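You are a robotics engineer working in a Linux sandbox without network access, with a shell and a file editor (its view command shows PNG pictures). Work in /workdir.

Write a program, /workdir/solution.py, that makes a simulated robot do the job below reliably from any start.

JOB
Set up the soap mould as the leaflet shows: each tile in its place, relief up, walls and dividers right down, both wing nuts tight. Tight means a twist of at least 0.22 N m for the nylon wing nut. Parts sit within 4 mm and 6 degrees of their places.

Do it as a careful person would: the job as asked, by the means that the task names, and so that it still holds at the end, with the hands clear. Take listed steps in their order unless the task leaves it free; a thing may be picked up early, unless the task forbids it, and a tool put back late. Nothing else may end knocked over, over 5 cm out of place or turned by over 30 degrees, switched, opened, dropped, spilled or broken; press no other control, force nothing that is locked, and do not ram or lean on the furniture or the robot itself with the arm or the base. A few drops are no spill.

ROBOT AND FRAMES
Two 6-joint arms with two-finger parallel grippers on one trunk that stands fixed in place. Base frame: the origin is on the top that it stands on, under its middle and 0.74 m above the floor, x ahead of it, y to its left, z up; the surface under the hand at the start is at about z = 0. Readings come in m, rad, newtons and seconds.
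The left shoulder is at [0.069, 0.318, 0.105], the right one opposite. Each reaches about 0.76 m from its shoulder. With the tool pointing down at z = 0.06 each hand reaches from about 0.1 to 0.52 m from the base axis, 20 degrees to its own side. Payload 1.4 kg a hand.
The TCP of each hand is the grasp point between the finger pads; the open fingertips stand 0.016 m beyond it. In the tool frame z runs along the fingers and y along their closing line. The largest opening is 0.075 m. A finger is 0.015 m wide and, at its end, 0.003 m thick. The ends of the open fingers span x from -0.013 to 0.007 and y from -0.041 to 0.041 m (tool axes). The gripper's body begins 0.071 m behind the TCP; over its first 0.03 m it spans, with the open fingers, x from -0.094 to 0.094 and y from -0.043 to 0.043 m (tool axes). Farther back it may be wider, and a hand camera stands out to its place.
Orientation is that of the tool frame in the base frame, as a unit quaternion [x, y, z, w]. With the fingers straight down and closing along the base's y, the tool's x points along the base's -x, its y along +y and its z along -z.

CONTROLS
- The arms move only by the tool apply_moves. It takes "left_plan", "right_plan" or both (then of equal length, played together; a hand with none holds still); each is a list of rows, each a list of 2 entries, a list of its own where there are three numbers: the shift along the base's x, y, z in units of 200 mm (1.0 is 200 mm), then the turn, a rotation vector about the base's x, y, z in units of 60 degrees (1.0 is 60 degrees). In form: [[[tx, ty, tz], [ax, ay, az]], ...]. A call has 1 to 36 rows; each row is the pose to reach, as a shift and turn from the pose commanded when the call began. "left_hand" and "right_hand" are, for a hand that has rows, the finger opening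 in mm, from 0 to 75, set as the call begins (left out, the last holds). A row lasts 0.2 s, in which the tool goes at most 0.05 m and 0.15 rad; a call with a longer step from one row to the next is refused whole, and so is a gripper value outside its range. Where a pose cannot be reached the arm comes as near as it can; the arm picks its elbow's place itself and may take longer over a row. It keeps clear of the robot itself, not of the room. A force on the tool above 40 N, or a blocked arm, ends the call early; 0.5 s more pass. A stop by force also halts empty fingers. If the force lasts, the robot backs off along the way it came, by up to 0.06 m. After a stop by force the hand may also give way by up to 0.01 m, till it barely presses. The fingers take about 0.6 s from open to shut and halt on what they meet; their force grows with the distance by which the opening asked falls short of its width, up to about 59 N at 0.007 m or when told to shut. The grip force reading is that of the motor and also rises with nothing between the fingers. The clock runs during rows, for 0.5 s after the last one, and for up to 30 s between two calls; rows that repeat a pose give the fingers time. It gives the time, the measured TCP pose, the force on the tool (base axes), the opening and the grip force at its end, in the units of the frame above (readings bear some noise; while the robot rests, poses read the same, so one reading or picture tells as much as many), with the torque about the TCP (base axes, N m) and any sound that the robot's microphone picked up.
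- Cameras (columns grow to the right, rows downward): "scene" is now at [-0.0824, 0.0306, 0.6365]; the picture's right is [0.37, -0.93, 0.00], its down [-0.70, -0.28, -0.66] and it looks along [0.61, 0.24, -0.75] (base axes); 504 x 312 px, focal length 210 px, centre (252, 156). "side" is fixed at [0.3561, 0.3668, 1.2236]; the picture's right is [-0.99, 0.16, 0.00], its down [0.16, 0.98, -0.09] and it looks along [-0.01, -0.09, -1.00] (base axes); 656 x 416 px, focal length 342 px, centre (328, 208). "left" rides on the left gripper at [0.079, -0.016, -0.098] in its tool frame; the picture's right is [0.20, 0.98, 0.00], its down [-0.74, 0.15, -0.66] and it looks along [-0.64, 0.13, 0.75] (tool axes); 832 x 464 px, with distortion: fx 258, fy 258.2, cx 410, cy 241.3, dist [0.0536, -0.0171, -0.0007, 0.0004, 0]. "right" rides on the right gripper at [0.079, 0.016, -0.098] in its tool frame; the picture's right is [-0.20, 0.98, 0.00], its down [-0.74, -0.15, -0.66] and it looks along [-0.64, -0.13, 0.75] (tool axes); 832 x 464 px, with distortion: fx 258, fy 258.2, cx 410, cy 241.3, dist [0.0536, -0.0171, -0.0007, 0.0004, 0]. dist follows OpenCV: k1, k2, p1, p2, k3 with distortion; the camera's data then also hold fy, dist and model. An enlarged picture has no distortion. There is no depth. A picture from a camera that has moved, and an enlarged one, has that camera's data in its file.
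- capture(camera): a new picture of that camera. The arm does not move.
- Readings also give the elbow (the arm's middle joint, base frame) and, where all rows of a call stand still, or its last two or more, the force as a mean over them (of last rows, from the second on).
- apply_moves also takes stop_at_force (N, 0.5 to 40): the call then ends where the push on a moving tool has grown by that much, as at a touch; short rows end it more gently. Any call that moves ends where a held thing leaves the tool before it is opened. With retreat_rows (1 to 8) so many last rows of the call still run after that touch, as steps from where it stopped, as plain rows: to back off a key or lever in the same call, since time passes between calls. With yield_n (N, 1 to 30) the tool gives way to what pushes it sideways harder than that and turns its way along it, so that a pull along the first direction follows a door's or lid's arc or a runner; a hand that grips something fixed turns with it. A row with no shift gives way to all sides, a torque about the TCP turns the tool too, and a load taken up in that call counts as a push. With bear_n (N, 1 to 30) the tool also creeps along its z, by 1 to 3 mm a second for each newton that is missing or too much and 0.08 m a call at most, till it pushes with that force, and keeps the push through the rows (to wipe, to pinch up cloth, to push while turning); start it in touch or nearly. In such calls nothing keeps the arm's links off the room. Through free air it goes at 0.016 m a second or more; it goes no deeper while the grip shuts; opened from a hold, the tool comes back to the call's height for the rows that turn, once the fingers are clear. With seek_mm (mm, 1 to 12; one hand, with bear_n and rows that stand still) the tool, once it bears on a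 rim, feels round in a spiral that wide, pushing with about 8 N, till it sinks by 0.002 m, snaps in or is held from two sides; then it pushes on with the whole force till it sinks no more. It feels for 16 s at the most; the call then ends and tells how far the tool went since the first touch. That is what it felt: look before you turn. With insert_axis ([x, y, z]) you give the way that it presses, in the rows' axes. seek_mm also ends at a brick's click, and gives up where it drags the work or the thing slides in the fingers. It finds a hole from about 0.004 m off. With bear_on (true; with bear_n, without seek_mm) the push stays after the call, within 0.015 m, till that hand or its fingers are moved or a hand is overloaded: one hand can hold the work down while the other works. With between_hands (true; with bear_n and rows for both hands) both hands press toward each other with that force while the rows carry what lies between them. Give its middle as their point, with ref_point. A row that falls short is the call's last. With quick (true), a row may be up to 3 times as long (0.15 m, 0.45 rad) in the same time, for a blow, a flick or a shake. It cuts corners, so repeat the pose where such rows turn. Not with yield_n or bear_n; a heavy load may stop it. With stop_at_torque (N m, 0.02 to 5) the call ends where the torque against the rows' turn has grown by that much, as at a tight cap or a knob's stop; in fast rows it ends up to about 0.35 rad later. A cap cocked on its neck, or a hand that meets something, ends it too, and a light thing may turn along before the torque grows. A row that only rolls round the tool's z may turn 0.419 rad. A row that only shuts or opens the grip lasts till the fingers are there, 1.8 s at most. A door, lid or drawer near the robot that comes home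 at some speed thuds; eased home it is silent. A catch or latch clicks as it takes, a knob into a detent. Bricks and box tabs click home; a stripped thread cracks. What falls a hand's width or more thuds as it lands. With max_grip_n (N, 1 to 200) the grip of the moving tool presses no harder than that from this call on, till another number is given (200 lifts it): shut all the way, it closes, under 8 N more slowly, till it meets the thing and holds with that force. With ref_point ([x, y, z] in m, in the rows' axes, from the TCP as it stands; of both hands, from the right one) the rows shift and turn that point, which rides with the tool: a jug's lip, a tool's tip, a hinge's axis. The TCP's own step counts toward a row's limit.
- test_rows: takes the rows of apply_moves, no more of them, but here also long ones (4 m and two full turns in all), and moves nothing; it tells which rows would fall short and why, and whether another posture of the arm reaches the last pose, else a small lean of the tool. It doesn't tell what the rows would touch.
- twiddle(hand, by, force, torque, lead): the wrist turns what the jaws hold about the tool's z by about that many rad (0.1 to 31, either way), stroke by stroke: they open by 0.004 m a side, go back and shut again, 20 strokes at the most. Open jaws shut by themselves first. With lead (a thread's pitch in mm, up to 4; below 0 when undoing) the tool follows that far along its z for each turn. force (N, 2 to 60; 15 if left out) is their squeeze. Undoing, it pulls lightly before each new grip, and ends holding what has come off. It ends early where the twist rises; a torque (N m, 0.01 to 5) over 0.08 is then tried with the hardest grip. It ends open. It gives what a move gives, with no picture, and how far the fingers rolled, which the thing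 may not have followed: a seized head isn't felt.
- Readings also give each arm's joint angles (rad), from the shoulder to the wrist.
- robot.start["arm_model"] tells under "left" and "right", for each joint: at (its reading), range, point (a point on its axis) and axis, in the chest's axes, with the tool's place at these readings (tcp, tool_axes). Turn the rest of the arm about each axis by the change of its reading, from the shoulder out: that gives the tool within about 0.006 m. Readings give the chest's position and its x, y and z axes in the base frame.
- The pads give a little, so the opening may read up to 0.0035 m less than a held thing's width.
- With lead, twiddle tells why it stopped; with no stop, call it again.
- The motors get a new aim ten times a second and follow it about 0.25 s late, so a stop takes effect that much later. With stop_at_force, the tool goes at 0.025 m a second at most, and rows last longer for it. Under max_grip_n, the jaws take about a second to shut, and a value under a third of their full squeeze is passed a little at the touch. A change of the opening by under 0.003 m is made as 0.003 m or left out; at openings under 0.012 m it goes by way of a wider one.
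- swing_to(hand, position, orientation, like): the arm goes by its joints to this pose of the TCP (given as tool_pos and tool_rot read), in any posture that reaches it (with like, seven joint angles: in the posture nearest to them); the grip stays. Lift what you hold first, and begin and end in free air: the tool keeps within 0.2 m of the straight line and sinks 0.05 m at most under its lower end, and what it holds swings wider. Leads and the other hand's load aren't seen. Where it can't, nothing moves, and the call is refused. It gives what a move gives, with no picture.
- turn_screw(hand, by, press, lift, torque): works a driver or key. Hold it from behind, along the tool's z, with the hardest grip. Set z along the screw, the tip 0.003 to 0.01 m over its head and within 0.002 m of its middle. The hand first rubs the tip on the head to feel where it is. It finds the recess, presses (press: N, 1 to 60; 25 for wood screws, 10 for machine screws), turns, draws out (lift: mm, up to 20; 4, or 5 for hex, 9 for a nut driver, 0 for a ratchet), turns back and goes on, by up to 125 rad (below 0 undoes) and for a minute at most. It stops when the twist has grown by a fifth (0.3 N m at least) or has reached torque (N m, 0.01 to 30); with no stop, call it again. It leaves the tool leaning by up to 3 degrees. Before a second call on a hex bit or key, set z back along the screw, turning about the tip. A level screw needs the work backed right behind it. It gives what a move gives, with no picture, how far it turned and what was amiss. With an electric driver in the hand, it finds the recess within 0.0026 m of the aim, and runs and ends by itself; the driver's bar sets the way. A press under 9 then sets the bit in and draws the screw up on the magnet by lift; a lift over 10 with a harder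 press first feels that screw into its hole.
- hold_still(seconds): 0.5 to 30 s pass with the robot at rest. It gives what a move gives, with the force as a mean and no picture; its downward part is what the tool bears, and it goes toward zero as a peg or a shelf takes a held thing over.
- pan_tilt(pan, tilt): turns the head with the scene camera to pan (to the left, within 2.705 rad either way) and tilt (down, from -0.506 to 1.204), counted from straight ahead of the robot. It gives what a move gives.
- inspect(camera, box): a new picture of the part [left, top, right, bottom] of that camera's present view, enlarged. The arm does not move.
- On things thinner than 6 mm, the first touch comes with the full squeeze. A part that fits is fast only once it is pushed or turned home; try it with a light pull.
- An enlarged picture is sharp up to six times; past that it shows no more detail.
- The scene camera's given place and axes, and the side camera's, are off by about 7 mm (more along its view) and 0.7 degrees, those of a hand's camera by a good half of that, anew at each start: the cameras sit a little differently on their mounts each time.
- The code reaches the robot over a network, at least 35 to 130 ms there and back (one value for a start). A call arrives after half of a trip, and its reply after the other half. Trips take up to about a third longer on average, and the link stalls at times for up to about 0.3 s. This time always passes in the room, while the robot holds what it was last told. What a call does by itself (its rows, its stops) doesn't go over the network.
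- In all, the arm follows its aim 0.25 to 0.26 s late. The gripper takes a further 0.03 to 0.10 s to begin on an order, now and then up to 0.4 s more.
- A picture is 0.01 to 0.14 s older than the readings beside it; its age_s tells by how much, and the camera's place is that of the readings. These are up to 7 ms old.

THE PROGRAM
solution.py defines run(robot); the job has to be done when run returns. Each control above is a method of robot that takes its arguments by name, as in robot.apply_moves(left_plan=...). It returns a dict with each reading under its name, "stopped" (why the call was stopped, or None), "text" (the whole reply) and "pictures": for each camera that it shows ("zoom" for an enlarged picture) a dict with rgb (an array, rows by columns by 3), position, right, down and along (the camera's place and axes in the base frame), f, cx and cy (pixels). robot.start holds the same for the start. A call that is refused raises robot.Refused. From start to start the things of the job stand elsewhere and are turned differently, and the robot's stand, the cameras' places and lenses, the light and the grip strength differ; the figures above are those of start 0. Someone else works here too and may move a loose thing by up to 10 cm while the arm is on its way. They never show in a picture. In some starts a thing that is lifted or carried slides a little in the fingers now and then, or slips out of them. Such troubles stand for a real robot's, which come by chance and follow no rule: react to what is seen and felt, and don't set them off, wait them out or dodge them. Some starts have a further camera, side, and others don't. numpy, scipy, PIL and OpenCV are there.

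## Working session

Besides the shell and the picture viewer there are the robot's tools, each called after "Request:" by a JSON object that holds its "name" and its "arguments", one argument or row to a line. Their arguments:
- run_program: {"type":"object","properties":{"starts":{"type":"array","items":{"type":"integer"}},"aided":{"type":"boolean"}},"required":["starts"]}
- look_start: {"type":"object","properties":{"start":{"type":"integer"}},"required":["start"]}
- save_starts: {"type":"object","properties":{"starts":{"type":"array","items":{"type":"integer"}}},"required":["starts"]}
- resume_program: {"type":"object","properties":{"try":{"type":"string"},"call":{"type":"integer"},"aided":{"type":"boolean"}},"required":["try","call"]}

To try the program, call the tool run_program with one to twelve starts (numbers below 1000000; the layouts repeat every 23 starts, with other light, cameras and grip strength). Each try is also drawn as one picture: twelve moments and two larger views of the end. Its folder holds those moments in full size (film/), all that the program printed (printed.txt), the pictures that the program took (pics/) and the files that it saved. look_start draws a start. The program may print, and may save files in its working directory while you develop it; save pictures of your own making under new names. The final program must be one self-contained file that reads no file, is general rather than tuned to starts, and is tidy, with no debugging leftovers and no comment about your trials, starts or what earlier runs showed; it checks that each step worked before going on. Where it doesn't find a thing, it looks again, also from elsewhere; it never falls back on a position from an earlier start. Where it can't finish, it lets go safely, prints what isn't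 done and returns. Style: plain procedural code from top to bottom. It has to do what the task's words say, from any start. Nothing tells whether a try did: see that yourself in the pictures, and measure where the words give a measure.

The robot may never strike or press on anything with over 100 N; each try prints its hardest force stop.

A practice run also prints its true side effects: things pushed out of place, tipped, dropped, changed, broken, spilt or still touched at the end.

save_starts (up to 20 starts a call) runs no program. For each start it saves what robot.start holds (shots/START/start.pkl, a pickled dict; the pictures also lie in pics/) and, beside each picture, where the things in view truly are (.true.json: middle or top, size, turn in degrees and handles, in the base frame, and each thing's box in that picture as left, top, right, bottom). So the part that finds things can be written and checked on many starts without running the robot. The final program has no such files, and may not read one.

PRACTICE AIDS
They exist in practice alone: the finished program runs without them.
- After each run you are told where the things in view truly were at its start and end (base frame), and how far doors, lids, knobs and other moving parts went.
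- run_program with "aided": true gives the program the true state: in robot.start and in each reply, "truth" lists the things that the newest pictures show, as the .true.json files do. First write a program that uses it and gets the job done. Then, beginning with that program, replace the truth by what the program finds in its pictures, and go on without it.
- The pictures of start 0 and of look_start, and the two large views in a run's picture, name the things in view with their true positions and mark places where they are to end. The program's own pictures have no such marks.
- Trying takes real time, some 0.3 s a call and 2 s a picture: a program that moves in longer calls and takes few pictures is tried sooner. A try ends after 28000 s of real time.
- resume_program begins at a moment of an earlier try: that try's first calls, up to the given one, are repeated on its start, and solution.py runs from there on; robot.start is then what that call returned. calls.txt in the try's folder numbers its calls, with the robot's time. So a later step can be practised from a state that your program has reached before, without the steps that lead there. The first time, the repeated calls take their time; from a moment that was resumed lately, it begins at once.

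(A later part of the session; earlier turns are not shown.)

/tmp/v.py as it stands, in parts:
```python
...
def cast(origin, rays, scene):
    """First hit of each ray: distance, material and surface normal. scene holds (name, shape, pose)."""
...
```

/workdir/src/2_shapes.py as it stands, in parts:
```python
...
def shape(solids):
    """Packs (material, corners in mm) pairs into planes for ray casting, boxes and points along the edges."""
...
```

```bash
cd /workdir && cat src/4_planning.py src/5_motion.py
```

```text
# ---------------------------------------------------------------- keeping clear of things

def grid(xs, ys, zs, radius):
    return np.array([(x, y, z, radius) for x in xs for y in ys for z in zs], float) / 1000


def finger_balls():
    """Balls (x, y, z, radius) that cover a finger; y counts outward from its pad."""
    balls = []
    for z in (15.5, 13, 10, 7, 4, 1, -2.5, -6, -10):
        back, thickness = -5 - 0.79 * (16 - z), 3.1 + 0.174 * (16 - z)
        balls.append(grid(np.linspace(back + 0.5, 7, int((7 - back) / 5) + 2), (0.8, thickness - 0.5), [z], 0.5))
    for z, back, thickness in ((-16, -30, 9), (-23, -34, 12), (-31, -40, 15), (-39, -48, 19), (-47, -58, 23), (-55, -72, 27)):
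        balls.append(grid(np.linspace(back + 3, 5, int((7 - back) / 9) + 2), (3.5, thickness - 3), [z], 4.5))
    return np.vstack(balls)


FINGER_BALLS = finger_balls()
PALM_BALLS = np.vstack([grid(np.linspace(-80, -6, 5), np.linspace(-42, 42, 5), [-80], 17),
                        grid([-44], [0], (-120, -160, -200, -240), 50), grid((15, 35, 55), (-8, 8), [-122], 16)])


def hand_balls(arm, opening):
    camera = grid([83], [-16 * SIDE[arm]], [-103], 25)
    return np.vstack([(FINGER_BALLS + [0, opening / 2, 0, 0]) * [1, k, 1, 1] for k in (-1, 1)] + [PALM_BALLS, camera])


def part_balls(kind, in_hand):
    low, high = SHAPES[kind]["box"] * 1000
    balls = grid(*[np.linspace(a, b, int((b - a) / 12) + 2) for a, b in zip(low, high)], 0)
    balls[:, :3] = apply(in_hand, balls[:, :3])
    return balls


def block_at(T, box):
    """An obstacle: the box (low corner, high corner) in the frame T."""
    box = np.asarray(box, float)
    T, half = T @ pose(p=box.mean(0)), (box[1] - box[0]) / 2
    extent = np.abs(T[:3, :3]) @ half
    return T, half, T[:3, 3] - extent, T[:3, 3] + extent


ROBOT_BLOCKS = ([block_at(pose(), [[-0.15, -0.045, 0], [0.02, 0.045, 0.7]]), block_at(pose(), [[-0.05, -0.055, 0], [0.055, 0.055, 0.04]])]
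                + [block_at(pose(p=arm_foot(arm)), box) for arm in ARMS
                   for box in ([[-0.05, -0.05, 0], [0.06, 0.05, 0.15]], [[-0.04, -0.1, 0], [0.04, 0.1, 0.022]])])


def obstacles(job, without=()):
    blocks = ROBOT_BLOCKS + job["clutter"]
    for name, T in job["poses"].items():
        if name not in without:
            solid = SHAPES[job["kind"][name]]
            blocks = blocks + [block_at(T, box) for box in (solid["boxes"] if name == "base" else [solid["box"]])]
    return blocks


def clearance(poses, balls, blocks, most=0.04, bench=True):
    """For each pose, the least gap between the balls that it carries and the bench or the blocks."""
    points = balls[:, :3] @ poses[:, :3, :3].transpose(0, 2, 1) + poses[:, None, :3, 3]
    radius = np.broadcast_to(balls[:, 3], points.shape[:2])
    gap = np.minimum((points[..., 2] - radius).min(1), most) if bench else np.full(len(poses), most)
    low, high = (points - radius[..., None]).min(1) - most, (points + radius[..., None]).max(1) + most
    for T, half, block_low, block_high in blocks:
        near = np.nonzero((low < block_high).all(1) & (high > block_low).all(1))[0]
        if len(near):
            out = np.abs((points[near] - T[:3, 3]) @ T[:3, :3]) - half
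            gap[near] = np.minimum(gap[near], (norm(np.maximum(out, 0)) + np.minimum(out.max(2), 0) - radius[near]).min(1))
    return gap


def route(job, arm, start, end, balls, blocks):
    """A list of joint angles from start to end that goes up, across and down again, and the room along it."""
    def rise(q, height):
        T = tool_for(job, arm, q)
        steps = np.arange(0.01, height - T[2, 3], 0.01)
        higher = joints_for(job, arm, pose(p=np.outer(steps, [0, 0, 1])) @ T)[0]
        return np.vstack([q, np.clip(higher, Q_LOW + 0.02, Q_HIGH - 0.02)])

    def across(a, b):
        return np.linspace(a, b, int(np.abs(b - a).max() / 0.035) + 2)

    best = None
    for height, drawn_in in ((0, 0), (0.07, 0), (0.11, 0), (0.15, 0), (0.19, 0), (0.24, 0), (0.19, 0.5), (0.24, 0.5), (0.3, 0), (0.3, 0.9)):
        up, down = rise(start, height), rise(end, height)[::-1]
        corners = [up[-1], down[0]]
        if drawn_in:
            corners[1:1] = [q + drawn_in * np.array([0, 1, 1, 0, 0, 0]) * ([0, -0.5, 1.9, 0, 0, 0] - q) for q in corners]
        path = np.vstack([up] + [across(a, b) for a, b in zip(corners, corners[1:])] + [down])
        tools = tool_for(job, arm, path)
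        room = clearance(tools, balls, blocks)
        gone = np.r_[0, np.cumsum(norm(np.diff(tools[:, :3, 3], axis=0)) + 0.1 * norm(np.diff(path[:, 3:], axis=0)))]
        wanted = np.minimum(0.02, np.minimum(room[0] - 0.002 + 0.2 * gone, room[-1] - 0.002 + 0.2 * (gone[-1] - gone)))
        lack = (wanted - room).max()
        if best is None or lack < best[0] - 0.001:
            best = lack, path, room
        if lack <= 0.001:
            break
    return best[1:]


# ---------------------------------------------------------------- grasps

def grasps_across(kind, axis, box, anchors, angles, least_area):
    """Tool poses in a part's frame that close along axis on the box (mm), the fingertips at the anchors."""
    box, found = np.array(box, float).reshape(3, 2).T / 1000, []
    pad = np.array([(x, 0, z) for z in np.arange(15, -20, -2.0) for x in np.arange(6.5, -5 - 0.79 * (16 - z), -2.0)]) / 1000
    closing, first = np.eye(3)[axis], np.eye(3)[2 if axis < 2 else 0]
    for sign in (-1, 1):
        for angle in angles:
            along = rot(closing * angle) @ -first
            R = np.c_[np.cross(sign * closing, along), sign * closing, along]
            for anchor in anchors(along):
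                T = pose(R, np.array(anchor) / 1000 - R @ [0.001, 0, 0.016])
                touch = apply(T, pad)
                touch = touch[((touch >= box[0]) & (touch <= box[1])).all(1)]
                if len(touch) * 4 >= least_area:
                    lever = touch.mean(0) - middle(kind)
                    lever[2] *= 0.3
                    span = max(SHAPES[kind]["box"][1] - SHAPES[kind]["box"][0])
                    cost = 100 / min(len(touch) * 4, 330) + (norm(lever) / (0.012 + 0.12 * span)) ** 2
                    found.append((T, box[1, axis] - box[0, axis], cost + 1.5 * (box[1, axis] - box[0, axis] > 0.06)))
    return found


def grasp_table(kind):
    def at(xs, ys, zs):
        return lambda along: [(x, y, z) for x in xs for y in ys for z in zs]

    def on_wings(along):
        if abs(along[2]) > 0.9:
            return [(0, 0, 15.5 + 9 * along[2])]
        return [(0, 0, 0) + np.array([0, along[1], along[2]]) * 0 + [0, np.sign(along[1]) * (6.3 - 6.2 * abs(along[2])), 15.5 + 6.2 * np.sign(along[2]) * abs(along[1]) * (abs(along[2]) > 0.1)]]

    angles = np.radians(np.arange(0, 360, 7.5 if kind == "nut" else 10))
    if kind in TILES:
        box = (-33.5, 33.5, -23.5, 23.5, 0, 13)
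        ways = [(1, box, at((-18, 0, 18), [0], (3.8, 6.5, 9.2)), 70), (0, box, at([0], (-10, 0, 10), (3.8, 6.5, 9.2)), 70)]
    elif kind == "wall":
        ways = [(1, (-140, 140, -7, 7, 0, 50), at((-85, -60, -18, 0, 18, 60, 85), [0], [25]), 150)]
    elif kind == "block":
        ways = [(0, (-15, 15, -51, 51, 0, 50), at([0], (-30, -15, 0, 15, 30), (18, 25, 32)), 150)]
    elif kind == "long divider":
        ways = [(1, (-111.5, 111.5, -2, 2, 0, 50), at((-70, -12, 0, 12, 70), [0], (18, 25, 32)), 150)]
    elif kind == "short divider":
        ways = [(1, (-55.5, 55.5, -2, 2, 0, 50), at((-36, -28, -20, -12, 12, 20, 28, 36), [0], (18, 27, 34)), 150)]
    elif kind == "cleat":
        ways = [(0, (-15, 15, -78, 78, 10, 24), at([0], (-60, -40, -20, 0, 20, 40, 60), (13, 16, 19)), 90)]
    else:
        ways = [(0, (-19, 19, -7, 7, 10, 21), on_wings, 20)]
    found = [g for axis, box, anchors, area in ways for g in grasps_across(kind, axis, box, anchors, angles, area)]
    tools, widths, costs = (np.array(column) for column in zip(*found))
    body = np.vstack([PALM_BALLS] + [hand_balls(arm, 0)[-1:] for arm in ARMS])
    free = clearance(tools, body, [block_at(pose(), SHAPES[kind]["box"])], bench=False) > 0.001
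    return {"tool": tools[free], "width": widths[free], "cost": costs[free]}


GRASPS = {kind: grasp_table(kind) for kind in ENTRY}
BACK_OFF = shift(0, 0, -0.045)


def jaws_open(width):
    return min(width + 0.018, 0.075)


def reach_cost(job, arm, tools, lift):
    """What it costs an arm to work at these tool poses and above them; infinite where it cannot."""
    margin = np.min([joints_for(job, arm, T)[1] for T in (tools, shift(0, 0, lift) @ tools, tools @ shift(0, 0, -0.025))], 0)
    lean = np.arccos(np.clip(-tools[..., 2, 2], -1, 1))
    return np.where((margin > 0.025) & (lean < 1.1), 0.1 / np.clip(margin + 0.02, 0.01, 0.3) + (lean / 0.6) ** 2, np.inf)


def grasp_costs(job, name, T, blocks, seat=False, only=None):
    """The cost of each grasp (arms by grasps) for taking or leaving a part at the pose T."""
    kind = job["kind"][name]
    table = GRASPS[kind]
    tools = T @ table["tool"]
    costs = np.array([reach_cost(job, arm, tools, ENTRY[kind] + 0.008 if seat else 0.025) for arm in ARMS]) + table["cost"] / 2
    if only is not None:
        costs[~only] = np.inf
    for row, arm in zip(costs, ARMS):
        for width in np.unique(table["width"][np.isfinite(row)]):
            k = np.nonzero(np.isfinite(row) & (table["width"] == width))[0]
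            balls = hand_balls(arm, width + (0.0 if seat else 0.012))
            room = np.min([clearance(P, balls, blocks, 0.006) for P in (tools[k], tools[k] @ shift(0, 0, -0.02), tools[k] @ BACK_OFF)], 0)
            row[k] += np.where(room > 0.0002, 0.6 * (1 - room / 0.006) ** 2, np.inf)
    return costs


def spots_for(job, name, blocks):
    """Free places on the bench where a part can be put down: pairs of its pose when let go and its pose at rest."""
    kind = job["kind"][name]
    rests = [(np.eye(3), np.eye(3))]
    if kind == "nut":
        rests = [(rx(a), np.eye(3)) for a in np.radians([-15, 0, 15])] + [(rx(k * np.pi / 2),) * 2 for k in (1,)]
    places = [(x, y) for x in np.arange(0.14, 0.53, 0.035) for y in np.arange(-0.36, 0.5, 0.04)]
    shifts, spots = pose(p=np.c_[places, np.zeros(len(places))]), []
    balls = part_balls(kind, pose())
    for yaw in np.arange(12) * np.pi / 6:
        for held, rest in rests:
            held, rest = (shifts @ resting(kind, rz(yaw) @ R) for R in (held, rest))
            room = clearance(rest, balls, blocks, bench=False)
            spots += [(held[k], rest[k], 2 * (1 - room[k] / 0.04) ** 2) for k in np.nonzero(room > 0.014)[0]]
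    spots = [spots[k] for k in np.random.default_rng(0).permutation(len(spots))[:900]]
    return [np.array(column) for column in zip(*spots)]


def seat_poses(job, kind, seat):
    turns = [pose(rz(a)) for a in np.arange(12) * np.pi / 6] if kind == "nut" else alike(kind)
    return [job["poses"]["base"] @ seat @ turn for turn in turns]


def seat_costs(job, name, seat, blocks):
    goals = seat_poses(job, job["kind"][name], seat)
    return goals, np.array([grasp_costs(job, name, goal, blocks, seat=True) for goal in goals])


def plan_by_way_of_bench(job, name, taking, leaving, blocks):
    """The first of several moves that bring a part to its seat with new grips in between, or None."""
    kind = job["kind"][name]
    table = GRASPS[kind]
    spots = spots_for(job, name, blocks)
    if not spots:
        return None
    held, rest, cramped = spots
    useful = [np.argsort(np.where(np.isfinite(row), row, 99))[:min(np.isfinite(row).sum(), 25)] for row in np.vstack([taking, leaving])]
    for more in (0, 100):
        k = np.unique(np.concatenate(useful + [np.argsort(table["cost"] + np.random.default_rng(0).random(len(table["cost"])))[:more * 2]]))
        put, take = [], []
        for costs, poses in ((put, held), (take, rest)):
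            tools = poses[:, None] @ table["tool"][k]
            over_bench = {}
            for n, T in enumerate(poses):
                key = tuple(np.round(T[2], 4))
                if key not in over_bench:
                    over_bench[key] = clearance(tools[n], hand_balls("left", 0.05), []) > 0.0002
            clear = np.array([over_bench[tuple(np.round(T[2], 4))] for T in poses])
            costs += [np.where(clear, reach_cost(job, arm, tools, 0.025) + table["cost"][k] / 2, np.inf) for arm in ARMS]
        put, take = np.stack(put, 1), np.stack(take, 1)
        to_go = leaving[:, k]
        for hops in range(2, 5 if more else 3):
            onward = take + to_go
            total = (taking[:, k] + put).min((1, 2)) + onward.min((1, 2)) + cramped
            best = None
            for n in np.argsort(total)[:40]:
                if not np.isfinite(total[n]) or (best and best["cost"] < total[n] + 1.0):
                    break
                only = np.zeros(taking.shape, bool)
                only[:, k] = np.isfinite(onward[n])
                after = (grasp_costs(job, name, rest[n], blocks, only=only)[:, k] + to_go).min()
                first = taking + grasp_costs(job, name, held[n], blocks, only=np.isfinite(taking))
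                cost = first.min() + after + cramped[n]
                if np.isfinite(cost) and (not best or cost < best["cost"]):
                    a, g = np.unravel_index(first.argmin(), first.shape)
                    best = {"name": name, "arm": ARMS[a], "grasp": g, "goal": held[n], "rest": rest[n], "seat": None, "cost": cost, "hops": hops}
            if best:
                return best
            to_go = (put + (onward.min((1, 2)) + cramped)[:, None, None]).min(0)
    return None


def plan_move(job, names, seats):
    """The best next move for one of the named parts toward one of the seats (kind, pose on the base), or None."""
    options, known = [], {}
    for name in names:
        blocks = obstacles(job, [name])
        taking = grasp_costs(job, name, job["poses"][name], blocks)
        for n, (kind, seat) in enumerate(seats):
            if kind == job["kind"][name]:
                if n not in known:
                    known[n] = seat_costs(job, name, seat, blocks)
                goals, leaving = known[n]
                total = taking + leaving
                k, a, g = np.unravel_index(total.argmin(), total.shape)
                plan = {"name": name, "arm": ARMS[a], "grasp": g, "goal": goals[k], "rest": goals[k], "seat": n, "cost": total.min(), "hops": 1}
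                options.append((plan, taking, leaving.min(0), blocks))
    options.sort(key=lambda option: (option[0]["cost"], option[1].min() + option[2].min()))
    if options and options[0][0]["cost"] < 9:
        return options[0][0]
    for plan, taking, leaving, blocks in options:
        if np.isfinite(taking.min() + leaving.min()):
            detour = plan_by_way_of_bench(job, plan["name"], taking, leaving, blocks)
            if detour and detour["cost"] / 2 + 2 < plan["cost"]:
                return detour
            if np.isfinite(plan["cost"]):
                return plan
    return None


# ---------------------------------------------------------------- moving

class Setback(Exception):
    """A step did not work; the message says what was seen or felt."""


def note(job, reply):
    job["now"].update(reply)
    return reply


def read_pose(job, arm):
    return pose(Rotation.from_quat(job["now"][arm + "_tool_rot"]).as_matrix(), job["now"][arm + "_tool_pos"])


def joints(job, arm):
    return inverse(arm, read_pose(job, arm))[0]


def tool(job, arm):
    return tool_for(job, arm, joints(job, arm))


def opening(job, arm):
    return job["now"][arm + "_opening"]


def aim(job, arm):
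    """Where the tool was last told to go."""
    return tool_for(job, arm, job["command"][arm])


def play(job, arm, path, jaws=None, **options):
    """Sends the arm through a list of joint angles, a row each. Gives the reason if it was stopped."""
    path = [job["command"][arm]] + [np.clip(q, Q_LOW + 0.005, Q_HIGH - 0.005) for q in path]
    rows = [path[0]]
    for a, b in zip(path, path[1:]):
        d = offset(forward(arm, b), forward(arm, a))
        rows += list(np.linspace(a, b, int(max(norm(d[:3]) / 0.044, norm(d[3:]) / 0.135)) + 2)[1:])
    if jaws is not None:
        options[arm + "_hand"] = float(np.clip(jaws * 1000, 0, 75))
    for first in range(0, len(rows) - 1, 36):
        poses = forward(arm, rows[first:first + 37])
        plan = [(offset(T, poses[0]) / np.repeat([0.2, np.pi / 3], 3)).reshape(2, 3).tolist() for T in poses[1:]]
        stopped = note(job, job["robot"].apply_moves(**{arm + "_plan": plan}, **options))["stopped"]
        job["command"][arm] = joints(job, arm) if stopped else rows[first + len(plan)]
        if stopped or "bear_n" in options:
            job["adrift"].add(arm)
        if stopped:
            return stopped
    return None


def line(start, end, step):
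    d = offset(end, start)
    n = int(max(norm(d[:3]), 0.2 * norm(d[3:])) / step - 1e-6) + 1
    return [nudged(start, d * k / n) for k in range(1, n + 1)]


def glide(job, arm, targets, step=0.015, **options):
    """Moves the tool along straight lines through the targets."""
    corners = [aim(job, arm)] + list(targets)
    poses = [T for a, b in zip(corners, corners[1:]) for T in line(a, b, step)]
    return play(job, arm, joints_for(job, arm, np.array(poses))[0], **options)


def set_jaws(job, arm, width, force=200):
    play(job, arm, [job["command"][arm]], jaws=width, max_grip_n=force)


def settle(job, arm, target, within=0.0012, tries=4):
    """Corrects the aim till the tool, which friction holds back, reads close to the target."""
    for _ in range(tries):
        error = offset(target, tool(job, arm))
        if norm(error[:3]) < within and norm(error[3:]) < 0.02:
            break
        trim = offset(aim(job, arm), target) + error
        trim[:3] *= min(1, 0.012 / norm(trim[:3]))
        glide(job, arm, [nudged(target, trim)])
    return offset(target, tool(job, arm))


def carried_balls(job, arm):
    balls, held = hand_balls(arm, opening(job, arm)), job["held"]
    return np.vstack([balls, part_balls(job["kind"][held["name"]], held["in_hand"])]) if held and held["arm"] == arm else balls


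def travel(job, arm, q, jaws=None):
    """Takes the arm to the joint angles q, over and around what is on the bench."""
    other = ARMS[1 - ARMS.index(arm)]
    if other in job["out"] and np.abs(q - Q_REST).max() > 0.01:
        rest(job, other)
    job["out"].add(arm)
    job["joint_error"][arm] = job["calibration"][arm]
    blocks = obstacles(job, [job["held"]["name"]] if job["held"] else [])
    path, room = route(job, arm, job["command"][arm], q, carried_balls(job, arm), blocks)
    tools = tool_for(job, arm, path)
    turn = np.abs(np.diff(path, axis=0)).max(1)
    gone = np.maximum(norm(np.diff(tools[:, :3, 3], axis=0)), 0.3 * turn) / np.clip(room[1:], 0.012, 0.036)
    time = np.r_[0, np.cumsum(gone + 1e-6)]
    rows = np.array([np.interp(np.linspace(0, time[-1], int(time[-1]) + 2)[1:], time, angles) for angles in path.T]).T
    stopped = play(job, arm, list(rows) + [q], jaws=jaws)
    if stopped:
        raise Setback(f"the {arm} arm was stopped on its way: {stopped}")
    if arm in job["adrift"] and room[-1] > 0.008:
        T = forward(arm, q)
        try:
            note(job, job["robot"].swing_to(hand=arm, position=T[:3, 3].tolist(), orientation=Rotation.from_matrix(T[:3, :3]).as_quat().tolist(),
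                                            like=np.insert(q, 2, 0).tolist()))
            job["adrift"].discard(arm)
        except job["robot"].Refused:
            pass


def travel_to(job, arm, T, jaws=None):
    job["joint_error"][arm] = job["calibration"][arm]
    travel(job, arm, np.clip(joints_for(job, arm, T)[0], Q_LOW + 0.01, Q_HIGH - 0.01), jaws)


def rest(job, arm):
    if arm in job["out"]:
        travel(job, arm, Q_REST)
        job["out"].discard(arm)
```

```bash
cd /workdir && cat src/6_looking.py dev/lib.py dev/off2.py dev/off1.py dev/exp7.py
```

```text
# ---------------------------------------------------------------- looking

def turn_head(job, pan, tilt):
    pan, tilt = float(pan), float(min(tilt, 1.2))
    if np.abs(np.subtract(job["now"]["head pan, tilt"], (pan, tilt))).max() > 0.02:
        note(job, job["robot"].pan_tilt(pan=pan, tilt=tilt))


def head_camera(job):
    """Roughly where the head's camera is, reckoned from where it was at the start."""
    (pan, tilt), pivot = job["now"]["head pan, tilt"], np.array([-0.16, 0, 0])
    position = pivot + rz(pan - job["robot"].start["head pan, tilt"][0]) @ (job["lens"]["head"]["position"] - pivot)
    return pose(rz(pan - np.pi / 2) @ rx(-np.pi / 2 - tilt), position)


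def enlarged(job, camera, box):
    return job["robot"].inspect(camera="scene" if camera == "head" else camera, box=[int(b) for b in box])["pictures"]["zoom"]


def view_of(job, camera, picture):
    view = make_view(picture, camera, job["mount"][camera])
    if camera == "head":
        job["head"] = view["reported"]
    return view


def look(job, camera, points, most=6.0):
    """A picture from the head or a hand, enlarged so that the points fill it."""
    lens = job["lens"][camera]
    size = np.array(lens["rgb"].shape[1::-1])

    def pixels():
        seen = apply(inv(head_camera(job) if camera == "head" else tool(job, camera) @ job["mount"][camera]), points)
        return [lens["cx"], lens["cy"]] + lens["f"] * seen[:, :2] / np.maximum(seen[:, 2:], 0.01)

    if camera == "head" and (np.abs(pixels() / size - 0.5) > 0.45).any():
        x, y, z = points.mean(0)
        turn_head(job, np.arctan2(y, x + 0.16), np.arctan2(0.63 - z, np.hypot(x + 0.16, y) - 0.08))
    uv = np.clip(pixels(), 0, size)
    half = size / 2 * np.clip((np.ptp(uv, axis=0) / size).max() * 1.08 + 0.03, 1 / most, 1)
    centre = np.clip((uv.min(0) + uv.max(0)) / 2, half, size - half)
    return view_of(job, camera, enlarged(job, camera, np.r_[centre - half, centre + half]))


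def outline(job, name, T=None, margin=0.0):
    box = SHAPES[job["kind"][name]]["box"] + np.outer([-1, 1], [margin, margin, margin])
    return apply(job["poses"][name] if T is None else T, corners_of(box))


def link_poses(job, arm):
    q = joints(job, arm) + job["joint_error"][arm]
    upper = pose(rz(-SIDE[arm] * q[0]), arm_foot(arm)) @ pose(ry(q[1]), (0.02, 0, SHOULDER))
    return [upper, upper @ pose(ry(q[2] - FORE_BEND), (0, 0, UPPER)), pose(p=arm_foot(arm) - [0, 0, 0.15])]


def scene_now(job):
    """All that may show in a picture, as (body, shape, pose on the body), and the bodies' poses."""
    poses = dict(job["poses"], bench=np.eye(4), head=job["head"], **{arm: tool(job, arm) for arm in ARMS})
    if job["held"]:
        poses[job["held"]["name"]] = poses[job["held"]["arm"]] @ job["held"]["in_hand"]
    scene = [(name, SHAPES[job["kind"][name]], np.eye(4)) for name in job["poses"]]
    scene += [("bench", solid, T) for solid, T in job["racks"]]
    for arm in ARMS:
        scene += [(arm, FINGER_MASKS[k], shift(0, k * opening(job, arm) / 2, 0)) for k in (-1, 1)]
        scene += [(arm, HAND_MASK, np.eye(4))] + [("bench", LINK_MASK, T) for T in link_poses(job, arm)]
    return scene, poses


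def belief(job, name, poses):
    """What is known of a body's pose before a picture is fitted."""
    T, held = poses[name], job["held"]
    if name in ARMS or name == "head":
        return prior(name, None, T, *((1.5, 0.3) if name in ARMS else (0.8, 0.1)))
    if held and held["name"] == name:
        return prior(name, held["arm"], inv(poses[held["arm"]]) @ T, (4, 0.5, 4), (12 if job["kind"][name] == "nut" else 1, 5, 1.5))
    if name in job["placed"]:
        return prior(name, "base", inv(poses["base"]) @ T, (1, 1, 0.5), (1, 0.5, 1))
    flat, gap = levelled(job["kind"][name], T)
    if gap < 0.0025:
        return prior(name, None, flat, (8, 8, 0.2), (3, 3, 10) if job["kind"][name] == "nut" else (0.15, 0.15, 5))
    return prior(name, None, T, (8, 8, 1.5), (3, 3, 5))


def mould(job):
    return ["base"] + list(job["placed"])


def adopt(job, result, names, arm=None):
    """Takes fitted poses over, and with them where the arm's hand truly is."""
    job["poses"].update({name: result["poses"][name] for name in names})
    if arm:
        job["joint_error"][arm] = inverse(arm, result["poses"][arm])[0] - joints(job, arm)
    if job["held"] and job["held"]["name"] in names:
        job["held"]["in_hand"] = inv(result["poses"][job["held"]["arm"]]) @ result["poses"][job["held"]["name"]]


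def grooves_seen(view, scene, poses, name, kind):
    """How plainly a wall's or a block's grooves show where its pose puts them."""
    if kind == "wall":
        spots, beside = [(x, y, z) for x in (-GROOVE_X, GROOVE_X) for y, z in GROOVE_PROBES], [8, 0, 0]
    else:
        spots, beside = [(y - 8, 0, z) for y, z in GROOVE_PROBES], [0, 8, 0]
    camera = poses[view["body"]] @ view["mount"]
    points = apply(inv(camera) @ poses[name], (np.array(spots)[:, None] + np.outer([0, -1, 1], beside)).reshape(-1, 3) / 1000)
    uv = project(view, points)
    depth = cast(camera[:3, 3], rays_of(view, camera, uv), [(n, solid, poses[n] @ local) for n, solid, local in scene])[0]
    shown = ((depth > points[:, 2] - 0.001) & (uv > 0).all(1) & (uv < view["size"]).all(1)).reshape(-1, 3).all(1)
    colour = opponent(sample(view["rgb"], uv)).reshape(-1, 3, 3)
    return (np.minimum(norm(colour[:, :1] - colour[:, 1:]).min(1), 0.4) - 0.12)[shown].sum()


GROOVE_PROBES = [(y, z) for y in (-5.5, -3.8) for z in (0, 50)] * 2 + [(-7, z) for z in (12, 20, 30, 38)]


def right_way_round(view, scene, poses, name, kind):
    """The part's pose, turned half round if its grooves are on the other side."""
    if kind not in ("wall", "block"):
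        return poses[name]
    options = [poses[name], poses[name] @ pose(rz(np.pi))]
    return options[np.argmax([grooves_seen(view, scene, dict(poses, **{name: T}), name, kind) for T in options])]


# ---------------------------------------------------------------- finding things on the bench

# How each material differs from the bench in the picture (see opponent): lit from above, and in the shade.
TINTS = {"table": [(0, 0, 0), (-0.45, 0, 0.02)], "red": [(-0.15, 0.52, -0.07), (-0.8, 0.68, 0.19)],
         "pine": [(0.23, 0.04, 0.19), (-0.45, 0.21, 0.33)], "white": [(0.56, -0.43, -0.42), (0, -0.3, -0.31)],
         "pink": [(0.35, 0.87, -1.0), (-0.39, 1.0, -0.85)], "yellow": [(0.19, 0.03, 1.64), (-0.57, 0.19, 1.85)],
         "green": [(-0.02, -2.0, 0.53), (-0.74, -1.6, 0.68)], "black": [(-0.9, -0.38, -0.5), (-1.4, -0.25, -0.3)],
         "room": [(0.2, -1.9, -1.0), (-0.5, -1.5, -0.9)]}
VANTAGES = [(None, -0.4), (None, 0.55), ("left", 0.85), ("right", -0.75)]
Q_ASIDE = np.array([0.75, 0.35, 1.0, 0.9, np.pi / 2, 0.0])


def silhouettes(view, camera, placed, material=None):
    mask = np.zeros(view["rgb"].shape[:2], np.uint8)
    for solid, T in placed:
        for box, m in zip(solid["boxes"], solid["material"]):
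            points = apply(inv(camera) @ T, corners_of(box))
            if material in (None, m) and points[:, 2].max() > 0.05:
                points[:, 2] = np.maximum(points[:, 2], 0.03)
                cv2.fillConvexPoly(mask, cv2.convexHull(np.round(project(view, points)).astype(np.int32)), 1)
    return cv2.dilate(mask, np.ones((3, 3))) > 0


def with_materials(job, view):
    """Adds to a view of the head the material that each pixel shows, judged against the colour of the bench."""
    view.update(camera=job["head"] @ view["mount"], scene=scene_now(job))
    if "bench colour" not in job:
        uv = project(view, apply(inv(view["camera"]), grid(range(120, 520, 10), range(-400, 300, 10), [0], 0)[:, :3]))
        job["bench colour"] = np.median(sample(view["rgb"], uv[((uv > 0) & (uv < view["size"])).all(1)]), 0)
    colour = opponent(view["rgb"] * ALBEDO[0] / job["bench colour"]) - opponent(ALBEDO[0])
    tints = np.array(list(TINTS.values()), np.float32).reshape(-1, 3) * [0.25, 1, 1]
    nearest = ((tints ** 2).sum(1) - 2 * (colour * [0.25, 1, 1]) @ tints.T).argmin(2)
    view.update(material=np.array([MATERIALS.index(m) for m in TINTS])[nearest // 2], lit=nearest % 2 == 0)
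    return view


def wide_view(job, vantage):
    """The head's whole picture at twice its size, with one arm held aside or both at rest."""
    aside, pan = vantage
    for arm in ARMS:
        if arm != aside:
            rest(job, arm)
    if aside:
        travel(job, aside, Q_ASIDE)
    turn_head(job, pan, 0.85)
    h, w = np.array(job["lens"]["head"]["rgb"].shape[:2]) // 2
    quarters = [[enlarged(job, "head", (x, y, x + w, y + h)) for x in (0, w)] for y in (0, h)]
    rgb = np.vstack([np.hstack([quarter["rgb"] for quarter in row]) for row in quarters])
    return with_materials(job, view_of(job, "head", dict(quarters[0][0], rgb=rgb)))


def scene_then(job, view):
    """The scene of an earlier view: the arms as they stood then, and the parts as known now."""
    scene, poses = view["scene"]
    scene = [item for item in scene if item[0] in ARMS or item[1] is LINK_MASK]
    scene += [(name, SHAPES[job["kind"][name]], np.eye(4)) for name in job["poses"]] + [("bench", solid, T) for solid, T in job["racks"]]
    return scene, dict(poses, **job["poses"])


def template(kind, T):
    """Points on a part's upper side, points inside it and points just around it, as it lies at T."""
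    solid = SHAPES[kind]
    low, high = apply(T, solid["points"]).min(0) - 0.008, apply(T, solid["points"]).max(0) + 0.008
    xy = np.stack(np.meshgrid(np.arange(low[0], high[0], 0.0013), np.arange(low[1], high[1], 0.0013), indexing="ij"), -1)
    depth, material, _ = cast(np.array([0, 0, 50.0]), np.c_[xy.reshape(-1, 2) / 50, -np.ones(xy.size // 2)], [(kind, solid, T)])
    hit, own = (depth < 50).reshape(xy.shape[:2]).astype(np.uint8), (material == solid["material"][0]).reshape(xy.shape[:2])
    top = np.c_[xy[own], 50 - depth[own.ravel()]]
    around = xy[cv2.dilate(hit, np.ones((11, 11))) > cv2.dilate(hit, np.ones((5, 5)))]
    top, around = (points[np.linspace(0, len(points) - 1, 47).astype(int)] for points in (top, around))
    inside = top[::2] * [1, 1, 0.6 if kind != "nut" else 1]
    return top, inside, np.c_[around, np.full(len(around), np.median(top[:, 2]))]


def candidates(job, view, kind, R, height, area):
    """Likely poses of a part that is turned by R and lies at some height, judged by the materials in a view."""
    rng = np.random.default_rng(0)
    scene, poses = scene_then(job, view)
    placed, m = [(solid, poses[name] @ local) for name, solid, local in scene], SHAPES[kind]["material"][0]
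    own = (view["material"] == m) & ~silhouettes(view, view["camera"], placed, m)
    robot = silhouettes(view, view["camera"], [item for item in placed if item[0]["material"][0] == MATERIALS.index("unknown") and item[1][2, 3] != RACK_TOP])
    own &= ~robot
    lit = own & (view["lit"] | (kind == "nut"))
    doubt = 0.35 * silhouettes(view, view["camera"], placed)
    around = lit if kind != "nut" else (view["material"] != MATERIALS.index("table")) & (doubt == 0) | own
    maps = np.dstack([np.maximum(lit, doubt), np.maximum(own, doubt), around]).astype(np.float32)
    T = shift(0, 0, height) @ resting(kind, R)
    groups = template(kind, T)
    points, group = np.vstack(groups), np.repeat([0, 1, 2], [len(g) for g in groups])
    weights = np.array([0.6, 0.4, -0.8])[group] / np.bincount(group)[group]
    rays = rays_of(view, view["camera"], np.argwhere(lit)[:, ::-1])
    xy = view["camera"][:2, 3] + rays[:, :2] * (np.median(groups[0][:, 2]) - view["camera"][2, 3]) / np.minimum(rays[:, 2:], -0.01)
    xy = xy[(xy > area[0]).all(1) & (xy < area[1]).all(1) & (free_of_clutter(job, xy) > 0)]
    if not len(xy):
        return []
    radius = norm(points[:, :2]).max()
    xy = rng.permutation(xy[np.unique(np.round(xy / (0.012 if kind == "base" else 0.005)), axis=0, return_index=True)[1]])[:1500]
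    yaws = np.arange(0, 2 * np.pi if kind == "nut" else np.pi, min(0.012 / radius, 0.3))
    d = np.c_[np.repeat(xy, len(yaws), 0), np.tile(yaws, len(xy))]

    def scores(d, blur):
        c, s = np.cos(d[:, 2:]), np.sin(d[:, 2:])
        world = np.stack(np.broadcast_arrays(d[:, :1] + c * points[:, 0] - s * points[:, 1], d[:, 1:2] + s * points[:, 0] + c * points[:, 1], points[:, 2]), -1)
        uv = project(view, (world.astype(np.float32) - view["camera"][:3, 3].astype(np.float32)) @ view["camera"][:3, :3].astype(np.float32))
        values = sample(cv2.GaussianBlur(maps, (0, 0), blur), uv)[:, np.arange(len(points)), group]
        return np.where(((uv > 0) & (uv < view["size"])).all(2), values, 0.3) @ weights

    def distinct(d, score, count):
        keep = []
        for k in np.argsort(-score)[:3000]:
            gaps = np.abs(d[keep] - d[k]) if keep else np.ones((1, 3))
            if (norm(gaps[:, :2]) + radius * np.abs(np.sin(gaps[:, 2] / (1 + (kind == "nut"))))).min() > 0.006 + 0.12 * radius:
                keep.append(k)
                if len(keep) == count:
                    break
        return d[keep], score[keep]

    d, score = distinct(d, np.concatenate([scores(part, 1.5) for part in np.array_split(d, len(d) // 15000 + 1)]), 30)
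    for size in (0.005, 0.003, 0.002, 0.001):
        trials = d[:, None] + np.r_[np.zeros((1, 3)), rng.normal(size=(60, 3))] * [size, size, size / radius]
        score = scores(trials.reshape(-1, 3), 0.8).reshape(len(d), -1)
        d, score = trials[np.arange(len(d)), score.argmax(1)], score.max(1)
    return [(value, pose(rz(yaw), (x, y, 0)) @ T) for (x, y, yaw), value in zip(*distinct(d, score, 4))]


RACK_TOP = 0.005
BENCH = np.array([[0.03, -0.72], [0.78, 0.92]])


def spot(job, views, name, turns, heights=None, area=BENCH):
    """Looks for a part in views of the head. Gives how well the best pose fits (0 to 1) and that pose."""
    kind = job["kind"][name]
    heights = heights or [RACK_TOP if kind in RACKS and turns[0][2, 2] == 1 else 0]
    found = [(score, T, view) for view in views for R in turns for height in heights for score, T in candidates(job, view, kind, R, height, area)]
    best = 0, None
    for score, T, view in sorted(found, key=lambda f: -f[0])[:5]:
        if score < max(0.25, 2 * best[0] - 1 + 0.05):
            break
        scene, poses = scene_then(job, view)
        scene, poses[name] = scene + [(name, SHAPES[kind], np.eye(4))], T
        poses = search([view], scene, poses, [name], {name}, (2.5, 2.5, 0), (0, 0, 0.15 / norm(np.ptp(SHAPES[kind]["box"], axis=0)) * 1.5))
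        result = fit([view], scene, poses, [belief(job, name, poses)], {name}, (4, 3), 3.0)
        merit = (score + result["share"][name]) / 2
        if merit > best[0]:
            best = merit, right_way_round(view, scene, result["poses"], name, kind)
    return best


def free_of_clutter(job, xy):
    """How far (m) each point lies from anything on the bench that is not part of the job, and from the bench's edges."""
    return sample(job["clutter"], (np.asarray(xy) - BENCH[0])[..., ::-1] / 0.004)


def map_clutter(job, views):
    xy = np.stack(np.meshgrid(*np.arange(0, 0.75, 0.004)[None] + BENCH[0, 0], np.arange(0, 1.64, 0.004) + BENCH[0, 1], indexing="ij"), -1)
    foreign, bare = np.zeros((2,) + xy.shape[:2], bool)
    for view in views:
        scene, poses = scene_then(job, view)
        known = silhouettes(view, view["camera"], [(solid, poses[name] @ local) for name, solid, local in scene])
        odd = np.isin(view["material"], [MATERIALS.index(m) for m in ("white", "black", "room")])
        uv = project(view, apply(inv(view["camera"]), np.dstack([xy, np.zeros(xy.shape[:2])])))
        inside = ((uv > 0) & (uv < view["size"] - 1)).all(2) & (sample(known.astype(np.float32), uv) == 0)
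        foreign |= inside & (sample(odd.astype(np.float32), uv) > 0.5)
        bare |= inside & (sample((view["material"] == 0).astype(np.float32), uv) > 0.5)
    foreign = (foreign & ~bare & ((xy[..., 0] > 0.3) | (np.abs(xy[..., 1]) > 0.45))).astype(np.uint8)
    foreign = cv2.morphologyEx(foreign, cv2.MORPH_OPEN, np.ones((3, 3)))
    _, labels, stats, _ = cv2.connectedComponentsWithStats(foreign)
    foreign = cv2.morphologyEx(foreign * (stats[labels, cv2.CC_STAT_AREA] > 150), cv2.MORPH_CLOSE, np.ones((15, 15)))
    job["clutter"] = 0.004 * (cv2.distanceTransform(1 - foreign, cv2.DIST_L2, 5) - cv2.distanceTransform(foreign, cv2.DIST_L2, 5))

import pickle,time,json,sys,glob,os
from PIL import Image
for f in sorted(glob.glob('/workdir/src/[0-9]*.py')): exec(compile(open(f).read(),f,'exec'))
np.set_printoptions(precision=2,suppress=True,linewidth=200)
NAME={'mould base':'base','side wall':'wall','end block':'block','long divider':'long divider','short divider':'short divider','clamp cleat':'cleat','sun tile':'sun','leaf tile':'leaf','flower tile':'flower'}
LAY=json.load(open('/workdir/dev/layouts.json'))
def truth_of(s): return [(NAME[t['name']],pose(rz(np.radians(t['yaw'])),t['centre'][:2]+[t['foot_top_z'][0]])) for t in LAY[str(s%23)]]
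def sheet(ims,cols,out='/workdir/dev/a.png',scale=1):
    h=max(i.shape[0] for i in ims);w=max(i.shape[1] for i in ims)
    M=np.zeros((h*((len(ims)+cols-1)//cols),w*cols,3),np.uint8)
    for k,i in enumerate(ims): M[(k//cols)*h:,(k%cols)*w:][:i.shape[0],:i.shape[1]]=i
    Image.fromarray(cv2.resize(M,None,fx=scale,fy=scale,interpolation=cv2.INTER_AREA)).save(out)
def diff(A,B): d=offset(A,B); return np.r_[d[:3]*1e3,np.degrees(d[3:])]
def stitched(q): return dict(q[0],rgb=np.vstack([np.hstack([q[0]['rgb'],q[1]['rgb']]),np.hstack([q[2]['rgb'],q[3]['rgb']])]))
exec(open('dev/lib.py').read())
def draw(view,scene,poses,wanted,scale=2,spacing=3.0,reach=3):
    im=cv2.resize(np.clip(view['rgb'],0,255).astype(np.uint8),None,fx=scale,fy=scale,interpolation=cv2.INTER_CUBIC)
    e=visible_edges(view,scene,poses,set(wanted),spacing)
    if len(e['uv']):
        e['at'],e['quality']=edge_candidates(view,e,reach)
        gap,w,_=edge_residuals(view,e,poses,[],2.5)
        for p,g,ww in zip(e['uv'],gap,w):
            q=np.round((p+0.5)*scale-0.5).astype(int)
            cv2.circle(im,(int(q[0]),int(q[1])),1 if scale>1.4 else 0,(0,255,255) if ww>0.1 and abs(g)<1.3 else (255,0,0),-1)
    return im
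ORDER=['base']+[k for k in ('leaf','sun','flower','wall','block') for _ in range(2)]+['long divider']+[k for k in ('short divider','cleat','nut') for _ in range(2)]
if __name__=='__main__':
  ims=[]
  for s in [int(a) for a in sys.argv[1:]]:
    L=pickle.load(open(f'runs/010_start{s}/log.pkl','rb'))
    now=dict(L['start'])
    for a,o,T,p in L['fingers']: now[a+'_tool_pos']=T[:3,3]; now[a+'_tool_rot']=Rotation.from_matrix(T[:3,:3]).as_quat(); now[a+'_opening']=o
    job={'now':now,'poses':{},'kind':{},'held':None,'placed':{},'racks':[],'joint_error':{a:np.zeros(6) for a in ARMS},'mount':{'head':np.eye(4)},'clutter':np.ones((188,410),np.float32)}
    t=time.time()
    views=[with_materials(job,view_of(job,'head',stitched(q))) for q in L['wide']]
    tr=truth_of(s)
    # stand-in for the calibration
    v=views[1]; poses={str(i):T for i,(k,T) in enumerate(tr)}; names=set(poses); poses['head']=v['reported']
    scene=[(str(i),SHAPES[k],np.eye(4)) for i,(k,T) in enumerate(tr)]
    job['kind']['base']='base'; print('base before calibration',spot(job,views,'base',[np.eye(3)])[0])
    ps=search([v],scene,poses,['head'],names,7,0.8); r=fit([v],scene,ps,[prior('head',None,v['reported'],8,1)],names)
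    job['mount']['head']=inv(v['reported'])@r['poses']['head']
    views=[with_materials(job,view_of(job,'head',stitched(q))) for q in L['wide']]
    out=[]
    for i,kind in enumerate(ORDER):
        name='base' if kind=='base' else f'{kind} {i}'; job['kind'][name]=kind; t0=time.time()
        merit,T=spot(job,views,name,rest_turns(kind)[:3 if kind=='nut' else 1])
        if T is None: out.append(f'{kind}:none'); continue
        job['poses'][name]=T
        if kind in RACKS: job['racks'].append((RACKS[kind],pose(T[:3,:3],[T[0,3],T[1,3],RACK_TOP])))
        e=[apart(kind,T,U@A) for k,U in tr if k==kind for A in alike(kind)]
        out.append(f'{kind[:5]}:{merit:.2f}/{min(e)*1e3 if e else -1:.1f}')
    map_clutter(job,views)
    print(s,f'{time.time()-t:.0f}s',' '.join(out))
    ims.append(draw(views[1],*scene_then(job,views[1]),job['poses'],scale=1,spacing=1.5)[120:560,200:1008])
    c=np.clip(job['clutter']*1500+128,0,255).astype(np.uint8)[::-1,::-1]; c[np.abs(job['clutter'][::-1,::-1])<0.005]=0
    ims.append(cv2.resize(np.dstack([c]*3),None,fx=1.9,fy=1.9))
  sheet(ims[:6],2)
import time,json,sys
t=time.time()
for f in ['1_geometry','2_shapes','4_planning']: exec(open(f'src/{f}.py').read())
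print('load',time.time()-t,{k:len(v['cost']) for k,v in GRASPS.items()})
NAME={'mould base':'base','side wall':'wall','end block':'block','long divider':'long divider','short divider':'short divider','clamp cleat':'cleat','sun tile':'sun','leaf tile':'leaf','flower tile':'flower'}
LAY=json.load(open('dev/layouts.json'))
def truth_job(s):
    job={'poses':{},'kind':{},'clutter':[],'joint_error':{a:np.zeros(6) for a in ARMS}}
    for k,t in enumerate(LAY[str(s)]):
        kind=NAME[t['name']]; n='base' if kind=='base' else f'{kind} {k}'
        job['kind'][n]=kind; job['poses'][n]=pose(rz(np.radians(t['yaw'])),t['centre'][:2]+[t['foot_top_z'][0]])
        if 'div' in kind: job['clutter'].append(block_at(job['poses'][n],[[-t['size'][0]/2,-0.028,-0.005],[t['size'][0]/2,0.028,0.015]]))
    b=job['poses']['base']; y0=b[1,3]
    job['clutter'].append(block_at(pose(),[[0.57,y0-0.2,0],[0.75,y0+0.2,0.15]])); job['clutter'].append(block_at(pose(),[[0.61,y0-0.2,0],[0.75,y0+0.2,0.3]]))
    rng=np.random.default_rng(s)
    for k in range(2):
        for _ in range(100):
            T=resting('nut',rz(rng.uniform(0,6.3))@rx(np.pi/2),rng.uniform(0.44,0.53),y0+rng.uniform(-0.1,0.12))
            if clearance(T[None],part_balls('nut',pose()),obstacles(job),bench=False)[0]>0.02: break
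        job['kind'][f'nut {k}']='nut'; job['poses'][f'nut {k}']=T
    return job
if __name__=='__main__':
  for s in [int(a) for a in sys.argv[1:]] or range(23):
    job=truth_job(s); t=time.time(); out=[]
    placed=set()
    for step in STEPS:
        seats=list(step); kinds={k for k,_ in seats}
        for it in range(20):
            names=[n for n,k in job['kind'].items() if k in kinds and n not in placed]
            if not seats: break
            p=plan_move(job,names,seats)
            if p is None:
                out.append('FAIL '+str([(n,job['poses'][n][:2,3].round(2).tolist(),round(float(np.degrees(np.arctan2(job['poses'][n][1,0],job['poses'][n][0,0]))))) for n in names]))
                for n in names:
                    i=[i for i,(k,_) in enumerate(seats) if k==job['kind'][n]][0]; job['poses'][n]=job['poses']['base']@seats.pop(i)[1]
                break
            G=GRASPS[job['kind'][p['name']]]['tool'][p['grasp']]
            lean=np.degrees(np.arccos(-(p['goal']@G)[2,2]))
            out.append(f"{p['name'][:2]}{p['arm'][0].upper()}{lean:.0f}:{p['cost']:.0f}"+('*'*(p['hops']-1)))
            job['poses'][p['name']]=p['rest']
            if p['seat'] is not None: seats.pop(p['seat']); placed.add(p['name'])
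    print(s,f'{time.time()-t:.0f}s',' '.join(out),flush=True)
import pickle
def run(robot):
    job={"robot":robot,"now":dict(robot.start),"poses":{},"kind":{},"held":None,"adrift":set(ARMS),"out":set(ARMS),
         "clutter":[block_at(pose(),[[0.1,-1,0],[1,1,0.085]]),block_at(pose(),[[0.55,-0.3,0],[1,0.5,0.35]])],
         "calibration":{a:np.zeros(6) for a in ARMS},"joint_error":{a:np.zeros(6) for a in ARMS}}
    job["command"]={a:joints(job,a) for a in ARMS}
    L={'start':robot.start,'fingers':[],'wide':[]}
    for a in ARMS: rest(job,a)
    for a in ARMS:
        for o in (0.075,0.02):
            set_jaws(job,a,o)
            L['fingers'].append((a,opening(job,a),read_pose(job,a),robot.inspect(camera=a,box=[166,80,666,360])['pictures']['zoom']))
    for pan,tilt in((-0.4,0.85),(0.55,0.85)):
        note(job,robot.pan_tilt(pan=pan,tilt=tilt))
        L['wide'].append([robot.inspect(camera='scene',box=[x,y,x+252,y+156])['pictures']['zoom'] for y in (0,156) for x in (0,252)])
    pickle.dump(L,open('log.pkl','wb'))
```

View /workdir/start0/pics/000_scene.png

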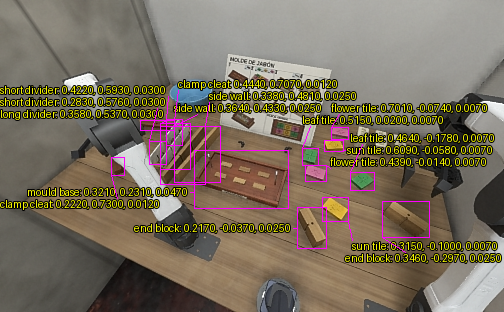

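View /workdir/start0/pics/000_side.png

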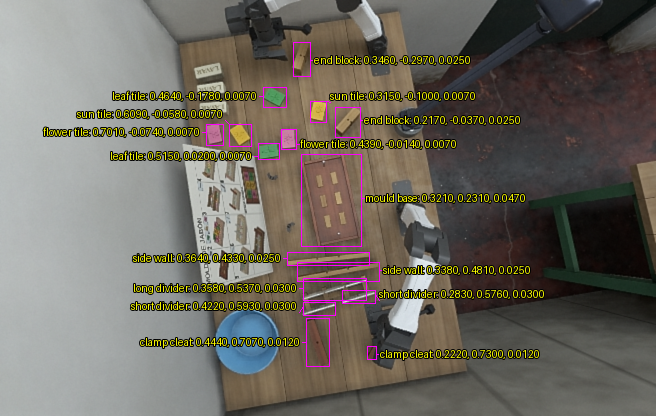

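```bash
cd /workdir && python - <<'E'
s=open('src/6_looking.py').read()
s=s.replace("""    depth, material, _ = cast(np.array([0, 0, 50.0]), np.c_[xy.reshape(-1, 2) / 50, -np.ones(xy.size // 2)], [(kind, solid, T)])
    hit, own = (depth < 50).reshape(xy.shape[:2]).astype(np.uint8), (material == solid["material"][0]).reshape(xy.shape[:2])
    top = np.c_[xy[own], 50 - depth[own.ravel()]]
""","""    depth, material, _ = cast(np.array([0, 0, 8.0]), np.c_[xy.reshape(-1, 2) / 8, -np.ones(xy.size // 2)], [(kind, solid, T)])
    hit, own = (depth < 8).reshape(xy.shape[:2]).astype(np.uint8), (material == solid["material"][0]).reshape(xy.shape[:2])
    top = np.c_[xy[own], 8 - depth[own.ravel()]]
""")
open('src/6_looking.py','w').write(s)
E
time python dev/off2.py 23 25 42
```

```text
base before calibration 0.8832740401406929
23 13s base:0.89/2.7 leaf:0.91/0.8 leaf:0.91/0.2 sun:0.91/0.3 sun:0.79/1.0 flowe:0.94/0.3 flowe:0.92/1.4 wall:0.92/1.2 wall:0.94/1.6 block:0.91/0.6 block:0.91/0.6 long :0.82/1.4 short:0.78/2.6 short:0.56/937.9 cleat:0.56/71.3 cleat:0.38/627.0 nut:0.68/-1.0 nut:0.64/-1.0
base before calibration 0.8828797376730806
25 12s base:0.89/2.4 leaf:0.93/1.0 leaf:0.93/0.5 sun:0.92/0.7 sun:0.89/0.8 flowe:0.95/1.1 flowe:0.93/0.5 wall:0.93/0.5 wall:0.94/0.9 block:0.86/1.0 block:0.84/0.9 long :0.88/1.5 short:0.92/1.9 short:0.91/1.9 cleat:0.85/1.0 cleat:0.75/0.8 nut:0.69/-1.0 nut:0.71/-1.0
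base before calibration 0.7848603508529703
42 13s base:0.89/1.5 leaf:0.93/1.1 leaf:0.84/0.8 sun:0.91/0.8 sun:0.83/1.5 flowe:0.94/1.7 flowe:0.91/0.6 wall:0.92/2.4 wall:0.94/2.0 block:0.94/0.6 block:0.92/1.5 long :0.64/30.1 short:0.82/1.3 short:0.74/1.8 cleat:0.58/66.1 cleat:0.44/709.0 nut:0.78/-1.0 nut:0.73/-1.0
real	0m39.241s
user	0m58.454s
sys	0m2.632s
```

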